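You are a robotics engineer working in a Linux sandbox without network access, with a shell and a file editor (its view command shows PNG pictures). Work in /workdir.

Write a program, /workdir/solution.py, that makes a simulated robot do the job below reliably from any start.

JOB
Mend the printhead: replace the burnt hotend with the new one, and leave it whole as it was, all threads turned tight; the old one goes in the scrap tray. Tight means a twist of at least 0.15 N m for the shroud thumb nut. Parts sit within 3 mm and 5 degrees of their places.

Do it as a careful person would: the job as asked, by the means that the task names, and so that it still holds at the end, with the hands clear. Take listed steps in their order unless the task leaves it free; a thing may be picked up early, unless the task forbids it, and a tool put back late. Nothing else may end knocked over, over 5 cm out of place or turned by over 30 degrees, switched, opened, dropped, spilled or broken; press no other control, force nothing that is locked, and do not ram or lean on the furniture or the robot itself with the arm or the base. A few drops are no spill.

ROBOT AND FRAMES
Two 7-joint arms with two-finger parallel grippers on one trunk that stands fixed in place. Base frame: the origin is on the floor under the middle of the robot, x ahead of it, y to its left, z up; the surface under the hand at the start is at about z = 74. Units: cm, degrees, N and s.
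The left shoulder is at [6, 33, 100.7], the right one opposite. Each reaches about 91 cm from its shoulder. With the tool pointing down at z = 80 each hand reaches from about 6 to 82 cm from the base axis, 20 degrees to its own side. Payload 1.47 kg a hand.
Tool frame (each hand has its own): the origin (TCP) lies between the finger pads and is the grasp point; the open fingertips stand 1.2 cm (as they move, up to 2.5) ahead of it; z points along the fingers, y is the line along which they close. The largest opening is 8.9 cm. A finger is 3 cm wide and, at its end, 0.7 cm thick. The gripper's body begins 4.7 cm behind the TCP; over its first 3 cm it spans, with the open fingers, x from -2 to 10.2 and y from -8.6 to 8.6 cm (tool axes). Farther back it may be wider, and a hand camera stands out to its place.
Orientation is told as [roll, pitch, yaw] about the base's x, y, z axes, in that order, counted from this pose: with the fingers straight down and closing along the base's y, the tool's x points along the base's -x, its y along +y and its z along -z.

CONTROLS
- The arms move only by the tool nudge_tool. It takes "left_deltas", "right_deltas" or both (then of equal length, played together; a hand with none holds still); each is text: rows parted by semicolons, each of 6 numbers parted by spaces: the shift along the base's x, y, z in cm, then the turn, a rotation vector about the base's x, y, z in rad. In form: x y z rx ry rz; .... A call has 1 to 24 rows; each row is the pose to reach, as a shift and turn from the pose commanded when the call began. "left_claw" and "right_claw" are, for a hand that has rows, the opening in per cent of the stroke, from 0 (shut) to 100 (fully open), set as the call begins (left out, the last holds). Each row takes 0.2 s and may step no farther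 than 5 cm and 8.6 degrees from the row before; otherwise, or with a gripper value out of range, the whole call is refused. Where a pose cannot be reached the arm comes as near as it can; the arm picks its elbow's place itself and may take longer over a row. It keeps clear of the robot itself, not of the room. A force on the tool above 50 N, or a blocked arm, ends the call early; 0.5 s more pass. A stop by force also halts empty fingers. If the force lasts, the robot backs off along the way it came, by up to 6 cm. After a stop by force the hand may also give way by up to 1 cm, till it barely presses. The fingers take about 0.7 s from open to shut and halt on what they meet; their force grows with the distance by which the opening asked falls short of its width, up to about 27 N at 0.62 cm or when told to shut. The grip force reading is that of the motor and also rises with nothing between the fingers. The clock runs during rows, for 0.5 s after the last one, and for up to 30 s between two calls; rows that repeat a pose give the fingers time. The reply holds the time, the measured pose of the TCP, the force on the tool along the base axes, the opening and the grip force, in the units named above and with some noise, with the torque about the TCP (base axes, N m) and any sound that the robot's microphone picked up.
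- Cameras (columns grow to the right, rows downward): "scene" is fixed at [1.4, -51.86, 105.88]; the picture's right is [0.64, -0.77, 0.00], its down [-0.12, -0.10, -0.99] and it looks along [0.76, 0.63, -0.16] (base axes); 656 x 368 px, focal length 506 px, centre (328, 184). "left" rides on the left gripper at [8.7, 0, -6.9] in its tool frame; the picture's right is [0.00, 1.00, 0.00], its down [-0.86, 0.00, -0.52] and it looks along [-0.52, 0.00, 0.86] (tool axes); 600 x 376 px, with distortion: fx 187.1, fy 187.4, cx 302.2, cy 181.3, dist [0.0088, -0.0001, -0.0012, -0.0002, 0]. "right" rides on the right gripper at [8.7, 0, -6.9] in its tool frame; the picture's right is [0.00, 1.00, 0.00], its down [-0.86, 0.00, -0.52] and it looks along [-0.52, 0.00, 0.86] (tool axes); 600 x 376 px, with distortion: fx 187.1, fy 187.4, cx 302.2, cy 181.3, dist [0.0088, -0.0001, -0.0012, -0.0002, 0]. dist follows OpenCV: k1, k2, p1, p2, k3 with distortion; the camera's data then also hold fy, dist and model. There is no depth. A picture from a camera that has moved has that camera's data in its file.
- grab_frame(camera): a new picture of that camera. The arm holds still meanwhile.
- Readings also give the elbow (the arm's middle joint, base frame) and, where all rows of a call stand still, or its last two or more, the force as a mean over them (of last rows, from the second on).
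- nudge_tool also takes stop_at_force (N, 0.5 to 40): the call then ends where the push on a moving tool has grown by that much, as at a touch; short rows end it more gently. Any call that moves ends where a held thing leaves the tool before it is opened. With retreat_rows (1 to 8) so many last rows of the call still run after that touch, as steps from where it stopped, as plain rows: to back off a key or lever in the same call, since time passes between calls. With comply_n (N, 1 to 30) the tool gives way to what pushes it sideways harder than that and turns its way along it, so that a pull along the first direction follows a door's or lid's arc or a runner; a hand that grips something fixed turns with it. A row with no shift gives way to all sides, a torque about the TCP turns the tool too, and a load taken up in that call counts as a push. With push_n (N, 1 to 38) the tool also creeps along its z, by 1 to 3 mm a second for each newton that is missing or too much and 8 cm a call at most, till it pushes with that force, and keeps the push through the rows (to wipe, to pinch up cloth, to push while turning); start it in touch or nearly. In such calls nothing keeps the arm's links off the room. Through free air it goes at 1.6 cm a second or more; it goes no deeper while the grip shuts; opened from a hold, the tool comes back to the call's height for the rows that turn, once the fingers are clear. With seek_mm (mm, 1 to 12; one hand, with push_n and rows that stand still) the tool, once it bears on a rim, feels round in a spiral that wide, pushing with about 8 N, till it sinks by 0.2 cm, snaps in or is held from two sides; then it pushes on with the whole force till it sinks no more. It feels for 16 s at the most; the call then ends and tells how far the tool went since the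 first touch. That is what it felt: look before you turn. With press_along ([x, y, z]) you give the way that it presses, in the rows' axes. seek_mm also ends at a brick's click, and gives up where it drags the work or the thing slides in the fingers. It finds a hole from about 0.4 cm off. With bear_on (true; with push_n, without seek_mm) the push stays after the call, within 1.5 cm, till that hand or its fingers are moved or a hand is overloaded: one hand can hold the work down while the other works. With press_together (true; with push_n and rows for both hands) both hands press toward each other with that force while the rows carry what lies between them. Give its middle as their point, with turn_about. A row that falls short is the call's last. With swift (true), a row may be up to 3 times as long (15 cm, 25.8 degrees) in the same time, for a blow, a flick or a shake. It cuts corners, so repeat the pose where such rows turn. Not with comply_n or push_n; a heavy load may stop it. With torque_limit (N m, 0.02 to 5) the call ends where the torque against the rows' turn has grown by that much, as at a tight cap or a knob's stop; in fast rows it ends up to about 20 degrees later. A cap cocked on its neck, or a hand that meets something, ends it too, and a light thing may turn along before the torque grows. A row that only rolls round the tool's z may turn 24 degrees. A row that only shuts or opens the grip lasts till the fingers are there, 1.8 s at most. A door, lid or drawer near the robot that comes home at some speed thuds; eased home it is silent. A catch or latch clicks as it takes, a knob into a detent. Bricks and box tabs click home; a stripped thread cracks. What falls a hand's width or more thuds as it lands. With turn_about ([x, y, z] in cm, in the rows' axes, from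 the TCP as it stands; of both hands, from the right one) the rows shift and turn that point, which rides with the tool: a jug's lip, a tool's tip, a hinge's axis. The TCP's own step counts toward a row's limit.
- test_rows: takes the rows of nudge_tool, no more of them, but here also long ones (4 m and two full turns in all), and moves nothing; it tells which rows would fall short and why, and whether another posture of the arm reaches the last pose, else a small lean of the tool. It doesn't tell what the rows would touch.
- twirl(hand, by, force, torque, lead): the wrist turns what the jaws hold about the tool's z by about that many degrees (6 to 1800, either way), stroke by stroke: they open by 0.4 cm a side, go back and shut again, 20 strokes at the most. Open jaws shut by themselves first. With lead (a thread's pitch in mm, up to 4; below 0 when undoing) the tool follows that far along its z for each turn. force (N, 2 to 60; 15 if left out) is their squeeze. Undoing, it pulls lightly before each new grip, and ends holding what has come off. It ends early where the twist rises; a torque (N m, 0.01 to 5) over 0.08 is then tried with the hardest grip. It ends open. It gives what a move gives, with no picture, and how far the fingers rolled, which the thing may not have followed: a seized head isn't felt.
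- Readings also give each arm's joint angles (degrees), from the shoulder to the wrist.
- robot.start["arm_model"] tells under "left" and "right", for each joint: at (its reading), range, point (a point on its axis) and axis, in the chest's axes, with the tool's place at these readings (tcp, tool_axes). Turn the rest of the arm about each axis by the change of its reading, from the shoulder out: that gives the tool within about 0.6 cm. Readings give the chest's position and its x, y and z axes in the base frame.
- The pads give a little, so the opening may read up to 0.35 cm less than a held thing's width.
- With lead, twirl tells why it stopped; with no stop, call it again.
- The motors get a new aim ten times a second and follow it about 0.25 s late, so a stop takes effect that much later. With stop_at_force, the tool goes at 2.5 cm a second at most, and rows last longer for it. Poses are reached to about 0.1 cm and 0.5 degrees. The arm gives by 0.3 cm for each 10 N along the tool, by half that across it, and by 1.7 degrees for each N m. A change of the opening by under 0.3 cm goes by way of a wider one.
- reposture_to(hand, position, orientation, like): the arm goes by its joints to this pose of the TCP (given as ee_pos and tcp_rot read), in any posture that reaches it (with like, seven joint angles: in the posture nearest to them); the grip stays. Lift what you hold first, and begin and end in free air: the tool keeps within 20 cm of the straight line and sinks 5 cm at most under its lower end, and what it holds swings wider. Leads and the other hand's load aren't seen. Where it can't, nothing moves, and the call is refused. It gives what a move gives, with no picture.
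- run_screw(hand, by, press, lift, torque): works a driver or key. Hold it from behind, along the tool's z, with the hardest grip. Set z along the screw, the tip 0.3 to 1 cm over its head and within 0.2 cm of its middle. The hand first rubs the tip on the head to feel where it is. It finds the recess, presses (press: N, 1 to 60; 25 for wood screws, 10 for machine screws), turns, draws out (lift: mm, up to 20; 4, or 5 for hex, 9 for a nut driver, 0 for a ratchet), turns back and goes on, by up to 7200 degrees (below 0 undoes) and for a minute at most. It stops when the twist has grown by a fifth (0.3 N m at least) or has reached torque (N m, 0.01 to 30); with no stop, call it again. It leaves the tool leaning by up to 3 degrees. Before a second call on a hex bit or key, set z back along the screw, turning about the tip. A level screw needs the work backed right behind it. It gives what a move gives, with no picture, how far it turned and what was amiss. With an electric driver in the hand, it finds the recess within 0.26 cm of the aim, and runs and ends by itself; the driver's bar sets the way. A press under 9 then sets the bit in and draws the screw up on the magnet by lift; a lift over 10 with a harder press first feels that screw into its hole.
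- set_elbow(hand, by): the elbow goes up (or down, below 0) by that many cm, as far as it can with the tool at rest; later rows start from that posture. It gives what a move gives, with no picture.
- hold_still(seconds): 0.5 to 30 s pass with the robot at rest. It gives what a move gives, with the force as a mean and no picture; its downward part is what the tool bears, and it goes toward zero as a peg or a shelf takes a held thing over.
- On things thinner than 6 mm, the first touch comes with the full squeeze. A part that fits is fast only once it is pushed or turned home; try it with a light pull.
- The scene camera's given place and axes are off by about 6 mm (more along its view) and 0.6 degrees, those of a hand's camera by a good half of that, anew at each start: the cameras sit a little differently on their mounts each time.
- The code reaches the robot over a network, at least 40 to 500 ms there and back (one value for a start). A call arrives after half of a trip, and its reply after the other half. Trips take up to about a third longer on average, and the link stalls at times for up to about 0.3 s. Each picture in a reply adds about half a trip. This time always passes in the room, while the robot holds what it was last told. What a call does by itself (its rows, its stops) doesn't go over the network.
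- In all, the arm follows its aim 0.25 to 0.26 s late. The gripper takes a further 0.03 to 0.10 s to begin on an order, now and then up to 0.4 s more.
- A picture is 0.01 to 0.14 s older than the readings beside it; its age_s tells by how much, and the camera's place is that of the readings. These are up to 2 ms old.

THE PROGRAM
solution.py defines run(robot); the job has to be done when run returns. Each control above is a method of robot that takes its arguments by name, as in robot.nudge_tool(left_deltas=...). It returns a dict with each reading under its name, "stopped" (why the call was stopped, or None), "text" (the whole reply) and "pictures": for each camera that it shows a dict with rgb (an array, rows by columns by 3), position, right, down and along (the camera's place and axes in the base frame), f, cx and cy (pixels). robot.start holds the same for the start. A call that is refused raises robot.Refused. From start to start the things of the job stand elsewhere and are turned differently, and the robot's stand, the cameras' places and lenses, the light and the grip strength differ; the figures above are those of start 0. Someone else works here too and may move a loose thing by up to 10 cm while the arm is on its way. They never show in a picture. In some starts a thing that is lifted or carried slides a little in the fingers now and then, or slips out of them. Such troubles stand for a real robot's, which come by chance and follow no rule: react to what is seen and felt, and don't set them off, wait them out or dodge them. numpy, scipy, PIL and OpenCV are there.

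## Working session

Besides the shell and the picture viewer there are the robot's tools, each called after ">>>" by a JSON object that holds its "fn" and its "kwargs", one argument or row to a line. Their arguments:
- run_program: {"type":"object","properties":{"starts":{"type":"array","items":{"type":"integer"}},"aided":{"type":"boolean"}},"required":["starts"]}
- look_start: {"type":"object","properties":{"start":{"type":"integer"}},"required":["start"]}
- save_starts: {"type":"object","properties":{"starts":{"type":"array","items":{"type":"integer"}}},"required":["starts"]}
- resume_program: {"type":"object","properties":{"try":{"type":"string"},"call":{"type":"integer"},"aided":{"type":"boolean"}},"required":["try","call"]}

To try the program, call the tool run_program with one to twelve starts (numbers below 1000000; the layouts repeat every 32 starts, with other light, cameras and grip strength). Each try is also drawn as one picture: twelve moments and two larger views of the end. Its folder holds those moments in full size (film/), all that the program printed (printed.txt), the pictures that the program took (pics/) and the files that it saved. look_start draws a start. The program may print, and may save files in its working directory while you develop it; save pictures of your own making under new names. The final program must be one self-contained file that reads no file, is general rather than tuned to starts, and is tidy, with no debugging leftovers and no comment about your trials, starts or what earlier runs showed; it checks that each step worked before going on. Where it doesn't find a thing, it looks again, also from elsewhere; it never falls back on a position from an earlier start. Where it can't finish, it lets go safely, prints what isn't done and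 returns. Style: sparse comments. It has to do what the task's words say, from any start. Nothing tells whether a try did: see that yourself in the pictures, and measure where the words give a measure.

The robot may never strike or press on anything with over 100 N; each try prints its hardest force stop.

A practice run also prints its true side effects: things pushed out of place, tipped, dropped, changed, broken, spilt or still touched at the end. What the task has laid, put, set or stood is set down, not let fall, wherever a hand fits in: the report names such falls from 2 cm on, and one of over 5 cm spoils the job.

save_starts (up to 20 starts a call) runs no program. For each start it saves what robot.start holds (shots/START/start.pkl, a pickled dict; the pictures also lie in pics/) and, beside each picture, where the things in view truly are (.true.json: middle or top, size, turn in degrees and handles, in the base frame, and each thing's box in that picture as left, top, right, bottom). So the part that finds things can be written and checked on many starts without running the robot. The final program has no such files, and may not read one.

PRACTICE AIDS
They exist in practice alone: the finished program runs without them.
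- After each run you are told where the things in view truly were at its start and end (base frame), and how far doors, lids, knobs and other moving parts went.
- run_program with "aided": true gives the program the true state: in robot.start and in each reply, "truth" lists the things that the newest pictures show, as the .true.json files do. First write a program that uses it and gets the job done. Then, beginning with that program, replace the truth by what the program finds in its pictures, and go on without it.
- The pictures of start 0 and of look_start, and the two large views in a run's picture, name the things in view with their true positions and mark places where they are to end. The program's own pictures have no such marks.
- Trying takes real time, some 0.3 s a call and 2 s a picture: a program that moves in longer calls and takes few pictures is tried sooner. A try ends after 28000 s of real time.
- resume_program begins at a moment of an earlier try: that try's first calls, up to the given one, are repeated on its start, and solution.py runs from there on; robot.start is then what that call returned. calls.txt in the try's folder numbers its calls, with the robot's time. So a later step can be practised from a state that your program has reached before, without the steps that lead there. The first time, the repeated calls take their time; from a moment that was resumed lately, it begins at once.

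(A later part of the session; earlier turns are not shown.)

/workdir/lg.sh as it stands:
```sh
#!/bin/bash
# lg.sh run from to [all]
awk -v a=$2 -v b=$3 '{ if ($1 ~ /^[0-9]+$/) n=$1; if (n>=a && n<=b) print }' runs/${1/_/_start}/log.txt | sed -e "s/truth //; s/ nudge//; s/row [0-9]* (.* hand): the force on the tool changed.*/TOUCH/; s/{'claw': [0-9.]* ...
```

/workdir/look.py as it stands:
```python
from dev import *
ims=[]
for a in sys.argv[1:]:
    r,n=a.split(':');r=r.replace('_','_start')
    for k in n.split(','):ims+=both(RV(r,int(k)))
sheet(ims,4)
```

```bash
cd /workdir; ./lg.sh 034_183 135 260 | cut -c1-150
```

```text
 135  573.8 l 2 [55.53,14.99,78.24] y-179.9 w 3.98 F [-0.1,-0.2,-0.3] J7 21.0 J [18.0,26.0,2.0]   
 136 look left
   fan shroud [55.5,15.0,75.4] -90.0 0 [74.0,76.8] in tool [-0.03,-0.01,2.84]
     == seen_hold cpu 0.1 [0.04,-0.03,2.84]
 137  577.8 l 16 [66.59,10.49,83.96] y179.6 w 3.98 F [-0.7,0.0,-0.3] J7 20.9 J [19.0,42.0,2.0]   
 138 look left
   new hotend [66.2,10.5,78.0] -90.0 0 [76.9,79.1] in tool [-0.38,-0.01,5.96]
   fan shroud [66.5,10.5,81.1] -90.0 0 [79.7,82.5] in tool [-0.09,-0.01,2.86]
     == seen_hold cpu 0.0 [0.04,-0.05,2.84]
 139  578.7 l 1 [66.58,10.48,83.83] y179.6 w 3.98 F [0.5,0.3,-1.4] J7 20.9 J [19.0,42.0,2.0]   
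 140  583.5 l 24 [66.61,10.51,82.0] y179.6 w 3.98 F [0.1,0.6,0.5] J7 20.9 J [19.0,44.0,2.0] {'force': 3.0}  TOUCH
 141  584.7 l 2 [66.61,10.51,82.0] y179.6 w 5.58 F [-0.2,0.3,0.0] J7 20.9 J [19.0,44.0,2.0]   
 142  586.0 l 4 [66.57,10.52,85.04] y179.6 w 5.58 F [1.0,-0.1,-0.3] J7 20.9 J [19.0,41.0,2.0]   
 143 look left
   new hotend [66.2,10.5,78.0] -90.0 0 [76.9,79.1] in tool [-0.36,0.02,7.04]
   fan shroud [66.6,10.5,79.1] -90.0 0 [77.7,80.5] in tool [0.04,0.02,5.94]
   fit orange [66.64,10.48,79.1] y-0.3 moved [0.08,-0.07,0.0] score 0.67
STEP 8 fit_nut after call 143 real 725
     == plan cpu 0.4 ('thumb nut','left','cost 3.8',(180,True,-25,0),'to','[64.51,25.51,75.84] y90.0 t[-75.0,0.0]',True)
     == take thumb nut left (180,True,-25,0) cost 3.8
 144  591.1 l 20 [69.23,21.01,81.61] y-71.0 t[0.0,-24.8] w 5.22 F [-0.4,-0.5,0.3] J7 88.0 J [9.0,38.0,-5.0]   
 145 look left
   nut [69.6,20.1,74.8] -164.0 180 [74.0,75.7] in tool [1.97,0.05,6.59]
   fit green [69.61,20.0,74.85] y145.6 moved [-0.03,-0.07,0.0] score 0.83
 146  593.0 l 5 [69.16,21.06,80.14] y-64.1 t[-0.0,-24.9] w 4.19 F [0.1,1.0,-0.9] J7 91.9 J [11.0,38.0,-6.0]   
 147  595.4 l 9 [69.13,20.93,77.22] y-64.2 t[-0.0,-24.9] w 4.19 F [-0.3,0.7,0.3] J7 89.6 J [10.0,41.0,-4.0] {'force': 5.0}  
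 148  596.7 l 2 [69.11,20.93,77.22] y-64.2 t[-0.0,-24.9] w 2.15 F [-0.5,0.0,0.4] J7 89.7 J [10.0,41.0,-4.0]   
 149  601.9 l 20 [63.82,24.59,80.57] y-158.0 t[19.6,37.7] w 0.0 F [1.0,-0.6,0.6] J7 7.0 J [0.0,29.0,14.0]   stopped in row 20 (left hand): the held th
PRINT Trying again: the thumb nut slipped out of the fingers.
 150  604.8 l 12 [66.88,26.04,89.48] y-130.1 w 8.83 F [0.7,-0.3,-0.3] J7 43.6 J [33.0,36.0,-35.0]   
 151 look left
   nut [72.6,23.2,75.1] 79.0 45 [73.6,76.6] in tool [1.49,6.2,14.38]
 152  608.3 l 14 [72.09,25.2,83.1] y-70.0 t[-0.1,-21.9] w 8.83 F [0.6,0.8,-0.5] J7 82.8 J [24.0,46.0,-33.0]   
 153 look left
   nut [72.6,23.2,75.1] 79.0 45 [73.6,76.6] in tool [1.08,-0.19,8.19]
 154  613.1 l 20 [71.44,26.65,82.45] y141.2 t[11.6,18.4] w 8.83 F [0.3,0.2,0.1] J7 -60.3 J [8.0,41.0,-10.0]   
 155  615.1 l 7 [71.36,27.0,82.39] y110.2 t[-0.1,22.1] w 8.83 F [-0.5,-0.2,0.4] J7 -90.7 J [4.0,40.0,-6.0]   
 156 look left
   nut [72.6,23.2,75.1] 79.0 45 [73.6,76.6] in tool [0.96,0.16,8.26]
 157  618.9 l 16 [71.31,21.65,83.13] y50.1 t[0.3,-21.9] w 8.83 F [-0.1,0.1,0.2] J7 -106.6 J [30.0,42.0,-19.0]   
 158 look left
   new hotend [66.2,10.5,78.0] -90.0 0 [76.9,79.1] in tool [12.89,-3.25,0.33]
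   fan shroud [66.6,10.5,79.1] -90.0 0 [77.7,80.5] in tool [12.24,-3.56,-0.59]
   nut [72.6,23.2,75.1] 79.0 45 [73.6,76.6] in tool [1.12,-0.03,8.2]
   leaflet [85.1,15.1,87.3] -88.0 0 [74.0,100.5] in tool [-5.12,-14.76,-2.51]
   fit green [72.83,23.17,74.85] y95.8 moved [0.01,-0.01,0.0] score 0.65
   fit green [72.71,23.24,75.08] y-8.7 t[0.0,-90.0] moved [0.05,0.0,0.0] score 0.66
   fit green [72.83,23.18,74.85] y172.3 moved [0.02,-0.01,0.0] score 0.65
     == recognise cpu 1.5 ([72.83,23.17,74.85],'x',[-0.1,0.99,0.0],'z',[0.0,0.0,1.0])
     == plan cpu 0.3 ('thumb nut','left','cost 1.7',(0,False,0,0),'to','[66.58,15.35,80.35] y89.8',True)
     == take thumb nut left (0,False,0,0) cost 1.7
 159  625.9 l 20 [72.15,22.27,82.41] y-170.7 t[-7.6,8.4] w 5.24 F [-0.2,0.0,0.5] J7 9.0 J [39.0,52.0,-39.0]   
 160  630.6 l 21 [72.76,23.2,81.51] y-24.2 w 5.24 F [-0.1,-0.6,-0.1] J7 142.8 J [38.0,64.0,-55.0]   
 161  631.6 l 2 [72.75,23.2,81.55] y-24.3 w 5.24 F [0.0,0.3,-0.1] J7 142.7 J [37.0,64.0,-55.0]   
 162 look left
   nut [72.6,23.2,75.1] 79.0 45 [73.6,76.6] in tool [0.15,-0.06,6.45]
   fit green [72.8,23.23,74.85] y102.7 moved [-0.04,0.06,0.0] score 0.65
 163  633.3 l 4 [72.89,23.28,80.1] y-17.4 w 4.26 F [-0.4,0.0,-0.2] J7 149.2 J [37.0,66.0,-55.0]   
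 164  635.6 l 9 [72.9,23.21,77.08] y-17.4 w 4.26 F [-0.3,-0.9,0.2] J7 148.9 J [37.0,68.0,-53.0] {'force': 5.0}  
 165  636.8 l 2 [72.89,23.22,77.08] y-17.4 w 2.17 F [-0.4,0.0,0.1] J7 148.9 J [37.0,68.0,-53.0]   
 166 look left
   nut [72.6,23.3,75.2] 79.0 45 [73.6,76.7] in tool [0.3,-0.01,1.88]
PRINT Trying again: the thumb nut has shifted in the fingers.
 167  639.7 l 11 [66.07,28.4,79.7] y-17.4 w 2.17 F [0.2,-0.2,0.3] J7 138.2 J [47.0,56.0,-59.0]   
 168  641.5 l 6 [66.06,28.59,77.96] y-17.4 w 2.17 F [0.0,-0.1,0.1] J7 137.5 J [47.0,57.0,-58.0] {'force': 3.0}  
 169  643.7 l 15 [66.09,28.61,77.03] y-17.4 w 2.17 F [0.7,-0.4,0.0] J7 137.3 J [46.0,58.0,-57.0] {'force': 2.5}   TOUCH
 170  644.9 l 2 [66.08,28.61,77.03] y-17.4 w 3.41 F [0.9,0.6,-0.5] J7 137.3 J [46.0,58.0,-57.0]   
 171  646.4 l 5 [66.06,28.56,81.57] y-17.5 w 3.41 F [0.6,0.2,0.8] J7 138.9 J [48.0,54.0,-60.0]   
 172 look left
   nut [65.8,28.7,75.1] 79.0 46 [73.6,76.6] in tool [0.26,0.06,6.47]
   fit green [66.02,28.69,74.85] y-15.8 moved [0.04,0.05,0.0] score 0.64
 173  650.8 l 18 [67.37,30.2,89.44] y-129.7 w 8.85 F [0.2,0.6,0.4] J7 35.9 J [35.0,40.0,-45.0]   
 174 look left
   nut [65.8,28.7,75.1] 79.0 46 [73.6,76.6] in tool [-2.16,-0.22,14.34]
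 175  652.6 l 6 [65.4,27.96,83.3] y-130.2 w 8.85 F [0.1,0.0,0.2] J7 35.4 J [38.0,41.0,-43.0]   
 176 look left
   nut [65.8,28.7,75.1] 79.0 46 [73.6,76.6] in tool [0.88,-0.17,8.19]
 177  656.3 l 15 [65.15,29.28,83.45] y140.1 w 8.85 F [0.0,-0.2,0.3] J7 -48.6 J [27.0,35.0,-28.0]   
 178 look left
   nut [65.8,28.7,75.1] 79.0 46 [73.6,76.6] in tool [0.84,0.01,8.35]
 179  660.0 l 15 [66.65,29.41,83.28] y50.1 w 8.85 F [-0.1,-0.8,0.2] J7 -131.0 J [12.0,35.0,-11.0]   
 180 look left
   nut [65.8,28.7,75.1] 79.0 46 [73.6,76.6] in tool [1.12,0.17,8.18]
   fit green [66.07,28.62,74.85] y-53.8 moved [0.02,-0.02,0.0] score 0.68
   fit green [66.11,28.71,75.08] y44.0 t[-0.0,-90.0] moved [0.08,0.02,0.0] score 0.73
   fit green [66.02,28.66,74.85] y176.1 moved [0.02,0.0,0.0] score 0.69
     == recognise cpu 1.4 ([66.07,28.62,74.85],'x',[0.59,-0.81,0.0],'z',[0.0,0.0,1.0])
     == plan cpu 0.2 ('thumb nut','left','cost 0.0',(0,False,0,0),'to','[66.58,15.35,80.35] y89.8',True)
     == take thumb nut left (0,False,0,0) cost 0.0
 181  665.3 l 13 [66.0,28.65,81.5] y126.1 w 5.2 F [0.5,0.3,-0.2] J7 -61.0 J [24.0,37.0,-24.0]   
 182 look left
   nut [65.8,28.7,75.1] 79.0 46 [73.6,76.6] in tool [-0.18,0.14,6.4]
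   fit green [66.11,28.67,74.85] y-54.0 moved [0.04,0.04,0.0] score 0.69
 183  666.6 l 3 [66.21,28.73,80.03] y126.1 w 4.24 F [0.1,1.0,0.6] J7 -61.4 J [23.0,39.0,-23.0]   
 184  668.9 l 9 [66.04,28.58,77.13] y126.1 w 4.24 F [-0.7,-0.5,-1.0] J7 -61.9 J [22.0,42.0,-22.0] {'force': 5.0}  
 185  670.3 l 2 [66.04,28.58,77.14] y126.1 w 2.47 F [-0.4,0.1,-1.1] J7 -61.9 J [22.0,42.0,-22.0]   
 186  671.4 l 2 [66.04,28.58,77.14] y126.1 w 4.23 F [0.4,-0.6,-0.2] J7 -61.9 J [22.0,42.0,-22.0]   
 187  673.0 l 5 [66.02,28.67,81.65] y126.1 w 4.23 F [0.0,0.4,0.5] J7 -61.5 J [25.0,38.0,-25.0]   
PRINT Trying again: the fingers did not get hold of the thumb nut.
 188  676.2 l 13 [64.78,27.08,89.45] y50.1 w 8.89 F [-0.7,0.2,0.5] J7 -127.6 J [15.0,27.0,-11.0]   
 189 look left
   nut [65.9,28.5,75.1] 79.0 45 [73.4,76.8] in tool [-1.71,0.1,14.36]
 190  678.1 l 6 [66.81,29.38,83.39] y50.1 w 8.89 F [0.4,0.4,0.0] J7 -131.9 J [14.0,36.0,-13.0]   
 191 look left
   nut [65.9,28.5,75.1] 79.0 45 [73.4,76.8] in tool [1.23,0.1,8.29]
 192  681.8 l 15 [65.26,29.19,83.25] y139.6 w 8.89 F [-0.2,0.9,0.3] J7 -49.3 J [27.0,35.0,-28.0]   
 193 look left
   nut [65.9,28.5,75.1] 79.0 45 [73.4,76.8] in tool [0.89,0.1,8.15]
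 194  685.5 l 15 [65.35,27.76,83.25] y-129.8 w 8.89 F [0.1,-0.3,0.3] J7 35.1 J [40.0,42.0,-45.0]   
 195 look left
   nut [65.9,28.5,75.1] 79.0 45 [73.4,76.8] in tool [0.95,-0.05,8.15]
   fit green [66.11,28.44,74.85] y-1.4 moved [0.01,-0.02,0.0] score 0.69
   fit green [66.18,28.54,75.08] y33.7 t[-0.0,-90.0] moved [0.09,-0.0,0.0] score 0.75
   fit green [66.05,28.48,74.85] y178.8 moved [0.01,-0.01,0.0] score 0.70
     == recognise cpu 1.4 ([66.11,28.44,74.85],'x',[1.0,-0.03,0.0],'z',[0.0,0.0,1.0])
     == plan cpu 0.3 ('thumb nut','left','cost 0.1',(0,False,0,0),'to','[66.58,15.35,80.35] y89.8',True)
     == take thumb nut left (0,False,0,0) cost 0.1
 196  691.0 l 14 [66.09,28.46,81.68] y148.6 w 5.27 F [-0.5,0.4,-0.5] J7 -40.7 J [29.0,39.0,-30.0]   
 197 look left
   nut [65.9,28.5,75.1] 79.0 45 [73.4,76.8] in tool [-0.16,0.1,6.58]
   fit green [66.12,28.39,74.85] y-5.6 moved [0.01,-0.06,0.0] score 0.64
 198  692.3 l 3 [66.47,28.18,80.04] y144.4 w 4.16 F [0.4,-1.4,0.3] J7 -45.1 J [27.0,41.0,-28.0]   
 199  694.7 l 9 [66.49,28.29,77.0] y144.4 w 4.16 F [-0.5,-0.3,0.5] J7 -45.9 J [26.0,44.0,-26.0] {'force': 5.0}  
 200  696.0 l 2 [66.48,28.29,76.98] y144.4 w 2.16 F [0.2,0.5,0.1] J7 -45.9 J [26.0,44.0,-26.0]   
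 201 look left
   nut [66.0,28.6,75.1] 80.0 45 [73.4,76.8] in tool [-0.58,0.02,1.88]
PRINT Trying again: the thumb nut has shifted in the fingers.
 202  697.5 l 4 [66.0,28.45,79.61] y144.3 w 2.16 F [0.3,-0.5,0.2] J7 -45.1 J [27.0,40.0,-28.0]   
 203  699.3 l 6 [65.95,28.51,77.91] y144.3 w 2.16 F [0.5,0.3,-0.1] J7 -45.5 J [26.0,42.0,-27.0] {'force': 3.0}  
 204  701.4 l 15 [65.96,28.5,76.95] y144.3 w 2.16 F [0.0,-0.5,0.5] J7 -45.8 J [26.0,43.0,-26.0] {'force': 2.5}   TOUCH
 205  702.5 l 2 [65.96,28.5,76.96] y144.3 w 3.4 F [0.0,0.0,0.2] J7 -45.8 J [26.0,43.0,-26.0]   
 206  704.1 l 5 [65.93,28.49,81.39] y144.4 w 3.36 F [-0.1,0.1,-0.8] J7 -44.2 J [26.0,38.0,-27.0]   
 207 look left
   nut [65.5,28.9,75.1] 80.0 46 [73.4,76.8] in tool [-0.58,-0.11,6.29]
   fit green [65.71,28.73,74.85] y145.4 moved [-0.24,0.24,0.0] score 0.62
 208  707.8 l 15 [64.62,26.88,89.56] y50.0 w 8.87 F [-1.0,-0.1,-0.9] J7 -127.8 J [16.0,27.0,-12.0]   
 209 look left
   nut [65.5,28.9,75.1] 80.0 46 [73.4,76.8] in tool [-2.06,0.62,14.47]
 210  709.7 l 6 [66.26,29.82,83.22] y50.0 w 8.87 F [-0.3,0.1,0.3] J7 -132.0 J [12.0,34.0,-11.0]   
 211 look left
   nut [65.5,28.9,75.1] 80.0 46 [73.4,76.8] in tool [1.15,0.01,8.13]
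 212  713.5 l 15 [64.85,29.46,83.4] y139.8 w 8.87 F [0.0,-0.6,-0.4] J7 -49.2 J [28.0,35.0,-29.0]   
 213 look left
   nut [65.5,28.9,75.1] 80.0 46 [73.4,76.8] in tool [0.89,0.04,8.3]
 214  717.2 l 15 [64.95,28.16,83.31] y-130.0 w 8.87 F [0.0,0.0,0.1] J7 34.8 J [40.0,40.0,-44.0]   
 215 look left
   nut [65.5,28.9,75.1] 80.0 46 [73.4,76.8] in tool [0.92,-0.08,8.21]
   fit green [65.67,28.77,74.85] y-2.6 moved [0.01,-0.02,0.0] score 0.69
   fit green [65.71,28.87,75.08] y45.4 t[0.0,-90.0] moved [0.06,0.0,0.0] score 0.74
   fit green [65.62,28.81,74.85] y126.1 moved [0.01,-0.01,0.0] score 0.70
     == recognise cpu 1.9 ([65.67,28.77,74.85],'x',[1.0,-0.05,0.0],'z',[0.0,0.0,1.0])
     == plan cpu 0.3 ('thumb nut','left','cost 0.0',(0,False,0,0),'to','[66.58,15.35,80.35] y89.8',True)
     == take thumb nut left (0,False,0,0) cost 0.0
 216  723.2 l 14 [65.72,28.72,81.58] y147.7 w 5.25 F [-0.5,0.7,0.3] J7 -41.8 J [28.0,38.0,-30.0]   
 217 look left
   nut [65.5,28.9,75.1] 80.0 46 [73.4,76.8] in tool [-0.28,-0.01,6.48]
   fit green [65.69,28.72,74.85] y-4.7 moved [0.02,-0.05,0.0] score 0.64
 218  724.5 l 3 [65.91,28.45,80.06] y145.4 w 4.25 F [-0.1,-0.1,-0.7] J7 -44.3 J [27.0,40.0,-28.0]   
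 219  726.9 l 9 [66.07,28.56,76.97] y145.4 w 4.25 F [-1.0,-0.2,-0.1] J7 -45.2 J [26.0,43.0,-26.0] {'force': 5.0}  
 220  728.0 l 2 [66.07,28.57,76.97] y145.4 w 2.16 F [1.2,0.2,-0.7] J7 -45.2 J [26.0,43.0,-26.0]   
 221 look left
   nut [65.6,28.9,75.2] 79.0 46 [73.5,76.9] in tool [-0.57,-0.01,1.77]
PRINT Trying again: the thumb nut has shifted in the fingers.
 222  729.5 l 4 [66.07,28.46,79.65] y145.4 w 0.01 F [0.8,0.1,0.7] J7 -43.9 J [27.0,40.0,-28.0]   
PRINT Trying again: the thumb nut slipped out of the fingers.
 223  733.1 l 15 [64.76,26.9,89.48] y49.7 w 8.82 F [-0.4,-0.2,1.2] J7 -128.6 J [16.0,27.0,-12.0]   
 224 look left
   nut [62.5,29.5,75.1] 59.0 45 [73.5,76.7] in tool [-0.57,3.43,14.37]
 225  735.0 l 6 [62.9,30.3,83.27] y50.3 w 8.82 F [0.0,0.4,1.1] J7 -132.3 J [15.0,28.0,-14.0]   
 226 look left
   nut [62.5,29.5,75.1] 59.0 45 [73.5,76.7] in tool [0.9,-0.26,8.17]
 227  738.7 l 15 [61.66,30.07,83.36] y139.7 w 8.82 F [-1.1,0.9,0.3] J7 -49.1 J [29.0,29.0,-29.0]   
 228 look left
   nut [62.5,29.5,75.1] 59.0 45 [73.5,76.7] in tool [0.99,-0.08,8.26]
 229  742.4 l 15 [61.63,28.7,83.34] y-130.0 w 8.82 F [0.2,-0.1,-0.5] J7 34.5 J [44.0,35.0,-46.0]   
 230 look left
   nut [62.5,29.5,75.1] 59.0 45 [73.5,76.7] in tool [1.16,0.15,8.24]
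   fit green [62.38,29.45,74.85] y-89.8 moved [0.01,-0.0,0.0] score 0.71
   fit green [62.46,29.47,75.08] y-45.7 t[-0.0,-90.0] moved [0.0,-0.0,0.0] score 0.74
   fit green [62.38,29.47,74.85] y-136.7 moved [-0.01,-0.01,0.0] score 0.74
     == recognise cpu 1.7 ([62.38,29.45,74.85],'x',[0.0,-1.0,0.0],'z',[0.0,0.0,1.0])
     == plan cpu 0.3 ('thumb nut','left','cost 0.1',(0,False,0,0),'to','[66.58,15.35,80.35] y89.8',True)
     == take thumb nut left (0,False,0,0) cost 0.1
 231  748.1 l 13 [62.44,29.51,81.62] y150.2 w 5.22 F [0.1,0.2,-0.1] J7 -39.7 J [30.0,32.0,-30.0]   
 232 look left
   nut [62.5,29.5,75.1] 59.0 45 [73.5,76.7] in tool [0.09,-0.03,6.52]
   fit green [62.44,29.47,74.85] y-94.5 moved [0.06,0.02,0.0] score 0.67
 233  749.4 l 3 [62.41,29.39,79.99] y145.5 w 4.26 F [0.2,-0.5,0.7] J7 -44.7 J [28.0,34.0,-28.0]   
 234  751.8 l 9 [62.43,29.57,77.1] y145.6 w 4.26 F [-0.4,0.3,0.0] J7 -45.9 J [27.0,37.0,-26.0] {'force': 5.0}  
 235  752.9 l 2 [62.43,29.57,77.09] y145.6 w 2.41 F [0.0,0.3,-0.5] J7 -45.9 J [27.0,37.0,-26.0]   
 236 look left
   nut [62.6,29.6,75.3] 50.0 54 [73.8,76.7] in tool [0.12,-0.12,1.79]
PRINT Trying again: the thumb nut has shifted in the fingers.
 237  754.4 l 4 [63.02,30.04,79.69] y145.5 w 2.41 F [0.6,0.3,-0.2] J7 -44.6 J [27.0,35.0,-28.0]   
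 238  756.2 l 6 [62.93,30.02,78.01] y145.5 w 2.41 F [-0.7,0.1,0.4] J7 -45.1 J [27.0,36.0,-27.0] {'force': 3.0}  
 239  758.4 l 15 [62.91,30.03,76.99] y145.5 w 2.41 F [-0.3,0.5,1.0] J7 -46.2 J [27.0,38.0,-27.0] {'force': 2.5}   TOUCH
 240  759.6 l 2 [62.91,30.03,76.99] y145.5 w 3.62 F [0.1,0.4,0.3] J7 -46.2 J [27.0,38.0,-27.0]   
 241  761.1 l 5 [62.99,29.96,81.51] y145.5 w 3.62 F [0.4,-0.4,0.4] J7 -44.2 J [28.0,33.0,-29.0]   
 242 look left
   nut [63.0,30.5,75.1] 60.0 45 [73.5,76.7] in tool [-0.28,-0.41,6.41]
   fit green [62.89,30.54,74.85] y144.4 moved [-0.07,0.53,0.0] score 0.65
 243  764.9 l 15 [61.48,28.96,89.36] y50.3 w 8.86 F [1.1,-0.8,0.3] J7 -129.8 J [18.0,21.0,-15.0]   
 244 look left
   nut [63.0,30.5,75.1] 60.0 45 [73.5,76.7] in tool [-2.21,-0.29,14.25]
 245  766.8 l 6 [63.48,31.29,83.37] y49.8 w 8.86 F [-0.3,-0.1,-0.1] J7 -134.3 J [14.0,29.0,-14.0]   
 246 look left
   nut [63.0,30.5,75.1] 60.0 45 [73.5,76.7] in tool [0.9,-0.13,8.27]
 247  770.5 l 15 [62.17,31.09,83.4] y140.1 w 8.86 F [-0.1,-0.7,-0.3] J7 -51.1 J [30.0,30.0,-32.0]   
 248 look left
   nut [63.0,30.5,75.1] 60.0 45 [73.5,76.7] in tool [1.03,-0.09,8.3]
 249  774.2 l 15 [62.17,29.69,83.28] y-130.1 w 8.86 F [-0.5,-0.5,-0.2] J7 32.9 J [43.0,36.0,-47.0]   
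 250 look left
   nut [63.0,30.5,75.1] 60.0 45 [73.5,76.7] in tool [1.2,0.17,8.17]
   fit green [62.89,30.47,74.85] y38.8 moved [0.01,0.0,0.0] score 0.70
   fit green [62.98,30.46,75.08] y-46.3 t[-0.0,-90.0] moved [0.0,-0.0,0.0] score 0.74
   fit green [62.88,30.49,74.85] y-137.2 moved [-0.01,0.0,0.0] score 0.73
     == recognise cpu 1.8 ([62.89,30.47,74.85],'x',[0.78,0.63,0.0],'z',[0.0,0.0,1.0])
     == plan cpu 0.3 ('thumb nut','left','cost 0.0',(0,False,0,0),'to','[66.58,15.35,80.35] y89.8',True)
     == take thumb nut left (0,False,0,0) cost 0.0
 251  780.6 l 16 [62.97,30.44,81.62] y128.8 w 5.22 F [-0.3,0.0,-0.1] J7 -61.4 J [26.0,33.0,-28.0]   
 252 look left
   nut [63.0,30.5,75.1] 60.0 45 [73.5,76.7] in tool [-0.05,-0.11,6.52]
   fit green [62.86,30.54,74.85] y39.2 moved [-0.03,0.07,0.0] score 0.69
 253  781.9 l 3 [62.81,30.49,79.94] y129.2 w 4.2 F [0.4,-0.3,-0.7] J7 -61.2 J [26.0,34.0,-27.0]   
 254  784.2 l 9 [62.84,30.54,77.1] y129.3 w 4.2 F [0.5,0.7,0.9] J7 -62.2 J [25.0,37.0,-25.0] {'force': 5.0}  
 255  785.6 l 2 [62.85,30.54,77.12] y129.3 w 1.72 F [0.2,-0.4,-0.6] J7 -62.2 J [25.0,37.0,-25.0]   
 256 look left
   nut [62.7,30.7,75.9] 126.0 89 [74.6,77.3] in tool [-0.22,0.01,1.22]
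PRINT Trying again: the thumb nut has shifted in the fingers.
 257  787.1 l 4 [63.08,30.11,79.78] y129.3 w 1.69 F [-0.1,-0.5,0.1] J7 -60.6 J [26.0,34.0,-26.0]   
 258  788.8 l 6 [63.02,29.92,78.06] y129.3 w 1.69 F [0.1,-0.1,0.0] J7 -60.9 J [25.0,36.0,-25.0] {'force': 3.0}  
 259  791.7 l 15 [62.99,29.99,76.51] y129.3 w 1.69 F [0.5,0.3,1.2] J7 -62.2 J [26.0,38.0,-26.0] {'force': 2.5}  TOUCH
 260  792.8 l 2 [62.99,29.99,76.5] y129.3 w 2.85 F [-1.0,-0.6,0.3] J7 -62.2 J [26.0,38.0,-26.0]   
```

```bash
cd /workdir && ./lg.sh 034_183 260 410 | grep -E "== (plan|recog|take)|PRINT|STEP|nut \[|twirl" | cut -c1-150 | uniq | head -120; python3 look.py 034_183:151,153,156,158,176,178,180,182,166
```

```text
   nut [62.9,30.3,75.1] 129.0 90 [73.7,76.5] in tool [-0.36,-0.23,6.03]
   nut [62.9,30.3,75.1] 129.0 90 [73.7,76.5] in tool [-2.09,-0.08,14.31]
   nut [62.9,30.3,75.1] 129.0 90 [73.7,76.5] in tool [1.12,0.05,8.2]
   nut [62.9,30.3,75.1] 129.0 90 [73.7,76.5] in tool [1.17,0.07,8.27]
   nut [62.9,30.3,75.1] 129.0 90 [73.7,76.5] in tool [0.91,-0.01,8.29]
     == recognise cpu 1.6 ([62.92,30.3,75.08],'x',[0.0,0.0,1.0],'z',[-0.81,-0.59,0.0])
     == plan cpu 0.2 ('thumb nut','left','cost 3.5',(90,False,-25,0),'to','[63.01,30.01,75.58] y180.0 t[0.0,-15.0]',True)
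     == take thumb nut left (90,False,-25,0) cost 3.5
   nut [62.9,30.3,75.1] 129.0 90 [73.7,76.5] in tool [1.78,0.07,6.49]
   nut [62.4,29.9,74.9] -167.0 0 [74.0,75.7] in tool [-1.69,0.36,14.55]
   nut [62.4,29.9,74.9] -167.0 0 [74.0,75.7] in tool [1.12,0.04,8.47]
   nut [62.4,29.9,74.9] -167.0 0 [74.0,75.7] in tool [0.88,0.14,8.4]
   nut [62.4,29.9,74.9] -167.0 0 [74.0,75.7] in tool [0.96,-0.05,8.52]
     == recognise cpu 1.7 ([62.48,29.87,74.85],'x',[0.04,1.0,0.0],'z',[0.0,0.0,1.0])
     == plan cpu 0.3 ('thumb nut','left','cost 0.0',(0,False,0,0),'to','[66.58,15.35,80.35] y89.8',True)
     == take thumb nut left (0,False,0,0) cost 0.0
   nut [62.4,29.9,74.9] -167.0 0 [74.0,75.7] in tool [-0.06,0.05,6.62]
   nut [62.4,29.9,74.9] -167.0 0 [74.0,75.7] in tool [-0.14,-0.01,2.19]
   nut [66.6,15.4,81.9] 143.0 0 [81.1,82.8] in tool [-0.12,0.05,2.25]
 305  943.0 l twirl 1 [66.49,15.3,82.99] y-10.3 w 3.3 F [1.0,0.4,-0.4] J7 -159.4 J [-7.0,45.0,32.0] {'by': 1800.0,'lead': 0.8,'force': 20.0,'torque': 
 306 1011.7 l twirl 1 [66.51,15.24,82.89] y-10.5 w 3.3 F [0.0,-0.2,0.1] J7 -158.3 J [-8.0,45.0,34.0] {'by': 1180.0,'lead': 0.8,'force': 20.0,'torque':
 307 1052.3 l twirl 1 [66.5,15.27,82.88] y158.9 w 3.3 F [0.2,0.7,-0.4] J7 -2.3 J [14.0,40.0,4.0] {'by': 200.0,'lead': 0.8,'force': 20.0,'torque': 0.22
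 308 1085.4 l twirl 1 [66.52,15.28,82.88] y143.9 w 3.31 F [0.4,0.3,-0.8] J7 -16.3 J [12.0,40.0,7.0] {'by': 200.0,'lead': 0.8,'force': 20.0,'torque': 0
   nut [66.5,15.3,80.4] 115.0 0 [79.5,81.2] in tool [0.04,0.11,5.26]
STEP 9 fit_nut after call 311 real 1201
     == plan cpu 0.6 ('thumb nut','left','cost 0.8',(-90,True,-25,0),'to','[55.51,-1.49,75.08] y14.5 t[-0.0,90.0]',False)
     == take thumb nut left (-90,True,-25,0) cost 0.8
   nut [67.7,-2.8,75.1] -126.0 90 [73.7,76.5] in tool [-0.64,0.27,6.77]
PRINT Trying again: the fingers did not get hold of the thumb nut.
   nut [67.8,-2.6,75.1] -131.0 90 [73.6,76.6] in tool [-1.94,0.26,14.36]
   nut [67.8,-2.6,75.1] -131.0 90 [73.6,76.6] in tool [1.13,-0.44,8.25]
   nut [67.8,-2.6,75.1] -131.0 90 [73.6,76.6] in tool [0.74,-0.06,8.21]
   nut [67.8,-2.6,75.1] -131.0 90 [73.6,76.6] in tool [0.87,0.36,8.21]
     == recognise cpu 1.4 ([67.98,-2.61,75.08],'x',[-0.0,-0.0,1.0],'z',[0.74,0.67,0.0])
     == plan cpu 0.8 ('thumb nut','right','cost 1.1',(90,False,0,0),'to','[66.01,-5.99,75.08] y-62.8 t[0.0,-90.0]',False)
     == take thumb nut right (90,False,0,0) cost 1.1
   nut [67.8,-2.6,75.1] -131.0 90 [73.6,76.6] in tool [-0.11,-0.13,6.7]
   nut [66.3,-6.6,75.1] 117.0 90 [73.6,76.6] in tool [-2.53,-0.45,14.45]
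   nut [66.3,-6.6,75.1] 117.0 90 [73.6,76.6] in tool [1.06,-0.46,8.13]
   nut [66.3,-6.6,75.1] 117.0 90 [73.6,76.6] in tool [0.5,-0.21,8.32]
   nut [66.3,-6.6,75.1] 117.0 90 [73.6,76.6] in tool [0.99,0.48,8.17]
     == recognise cpu 2.0 ([66.43,-6.54,75.08],'x',[-0.0,-0.0,1.0],'z',[0.9,0.44,0.0])
PRINT Trying again: the thumb nut is not yet in hand.
     == plan cpu 0.7 ('thumb nut','left','cost 0.7',(-90,True,-25,0),'to','[55.51,-1.49,75.08] y11.1 t[0.0,90.0]',False)
     == take thumb nut left (-90,True,-25,0) cost 0.7
   nut [66.3,-6.6,75.1] 117.0 90 [73.6,76.6] in tool [-0.35,0.24,6.98]
   nut [55.7,-1.4,75.1] 99.0 90 [73.5,76.7] in tool [-2.24,0.23,14.38]
   nut [55.7,-1.4,75.1] 99.0 90 [73.5,76.7] in tool [1.28,0.01,8.28]
   nut [55.7,-1.4,75.1] 99.0 90 [73.5,76.7] in tool [1.12,0.41,8.26]
   nut [55.7,-1.4,75.1] 99.0 90 [73.5,76.7] in tool [0.81,-0.04,8.26]
     == recognise cpu 2.1 ([55.72,-1.38,75.08],'x',[-0.0,-0.0,1.0],'z',[0.99,0.13,0.0])
PRINT Trying again: the thumb nut is not yet in hand.
     == plan cpu 0.5 ('thumb nut','left','cost 3.5',(90,False,-25,0),'to','[55.51,0.01,75.58] y180.0 t[0.0,-15.0]',True)
     == take thumb nut left (90,False,-25,0) cost 3.5
   nut [55.7,-1.4,75.1] 99.0 90 [73.5,76.7] in tool [1.84,-0.0,6.46]
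   nut [55.1,0.0,74.9] 50.0 0 [74.0,75.7] in tool [-2.47,-0.14,14.61]
   nut [55.1,0.0,74.9] 50.0 0 [74.0,75.7] in tool [1.06,-0.02,8.7]
   nut [55.1,0.0,74.9] 50.0 0 [74.0,75.7] in tool [1.1,0.09,8.18]
   nut [55.1,0.0,74.9] 50.0 0 [74.0,75.7] in tool [1.09,-0.02,8.48]
     == recognise cpu 1.8 ([55.12,0.01,74.85],'x',[0.69,0.73,0.0],'z',[0.0,0.0,1.0])
     == plan cpu 0.7 ('thumb nut','left','cost 0.0',(0,False,0,0),'to','[66.55,5.75,80.35] y89.8',True)
     == take thumb nut left (0,False,0,0) cost 0.0
   nut [55.1,0.0,74.9] 50.0 0 [74.0,75.7] in tool [0.01,0.08,6.64]
   nut [55.2,0.0,74.9] 49.0 1 [74.0,75.8] in tool [-0.01,-0.01,2.15]
   nut [66.5,5.7,81.9] 35.0 2 [81.0,82.8] in tool [-0.03,-0.02,2.17]
 399 1325.4 l twirl 1 [66.52,5.74,82.93] y-11.2 w 3.28 F [1.0,-0.5,0.7] J7 -154.3 J [4.0,51.0,32.0] {'by': 1800.0,'lead': 0.8,'force': 20.0,'torque': 
 400 1394.5 l twirl 1 [66.51,5.74,82.93] y-21.4 w 3.28 F [0.4,0.9,0.2] J7 -163.1 J [2.0,52.0,35.0] {'by': 1180.0,'lead': 0.8,'force': 20.0,'torque': 0
 401 1419.5 l twirl 1 [66.48,5.74,82.97] y138.8 w 3.36 F [-0.4,-0.3,1.1] J7 -14.4 J [19.0,47.0,7.0] {'by': 200.0,'lead': 0.8,'force': 20.0,'torque': 0
 402 1444.4 l twirl 1 [66.49,5.75,82.9] y112.6 w 3.32 F [0.2,-0.5,0.2] J7 -38.6 J [16.0,47.0,12.0] {'by': 200.0,'lead': 0.8,'force': 20.0,'torque': 0.
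 403 1471.2 l twirl 1 [66.44,5.76,82.94] y92.7 w 3.41 F [-0.3,-0.1,1.0] J7 -57.0 J [14.0,48.0,16.0] {'by': 200.0,'lead': 0.8,'force': 20.0,'torque': 0
 404 1495.8 l twirl 1 [66.48,5.76,82.97] y85.1 w 3.31 F [-0.1,-0.4,-0.9] J7 -64.2 J [13.0,48.0,17.0] {'by': 120.0,'lead': 0.8,'force': 40.0,'torque': 
 405 1507.3 l twirl 1 [66.49,5.78,82.98] y81.4 w 3.31 F [0.2,0.3,-0.2] J7 -67.6 J [13.0,48.0,17.0] {'by': 120.0,'lead': 0.8,'force': 40.0,'torque': 0.
   nut [66.5,5.7,80.4] 4.0 0 [79.5,81.2] in tool [0.05,0.04,5.09]
PRINT The printhead is mended.
```

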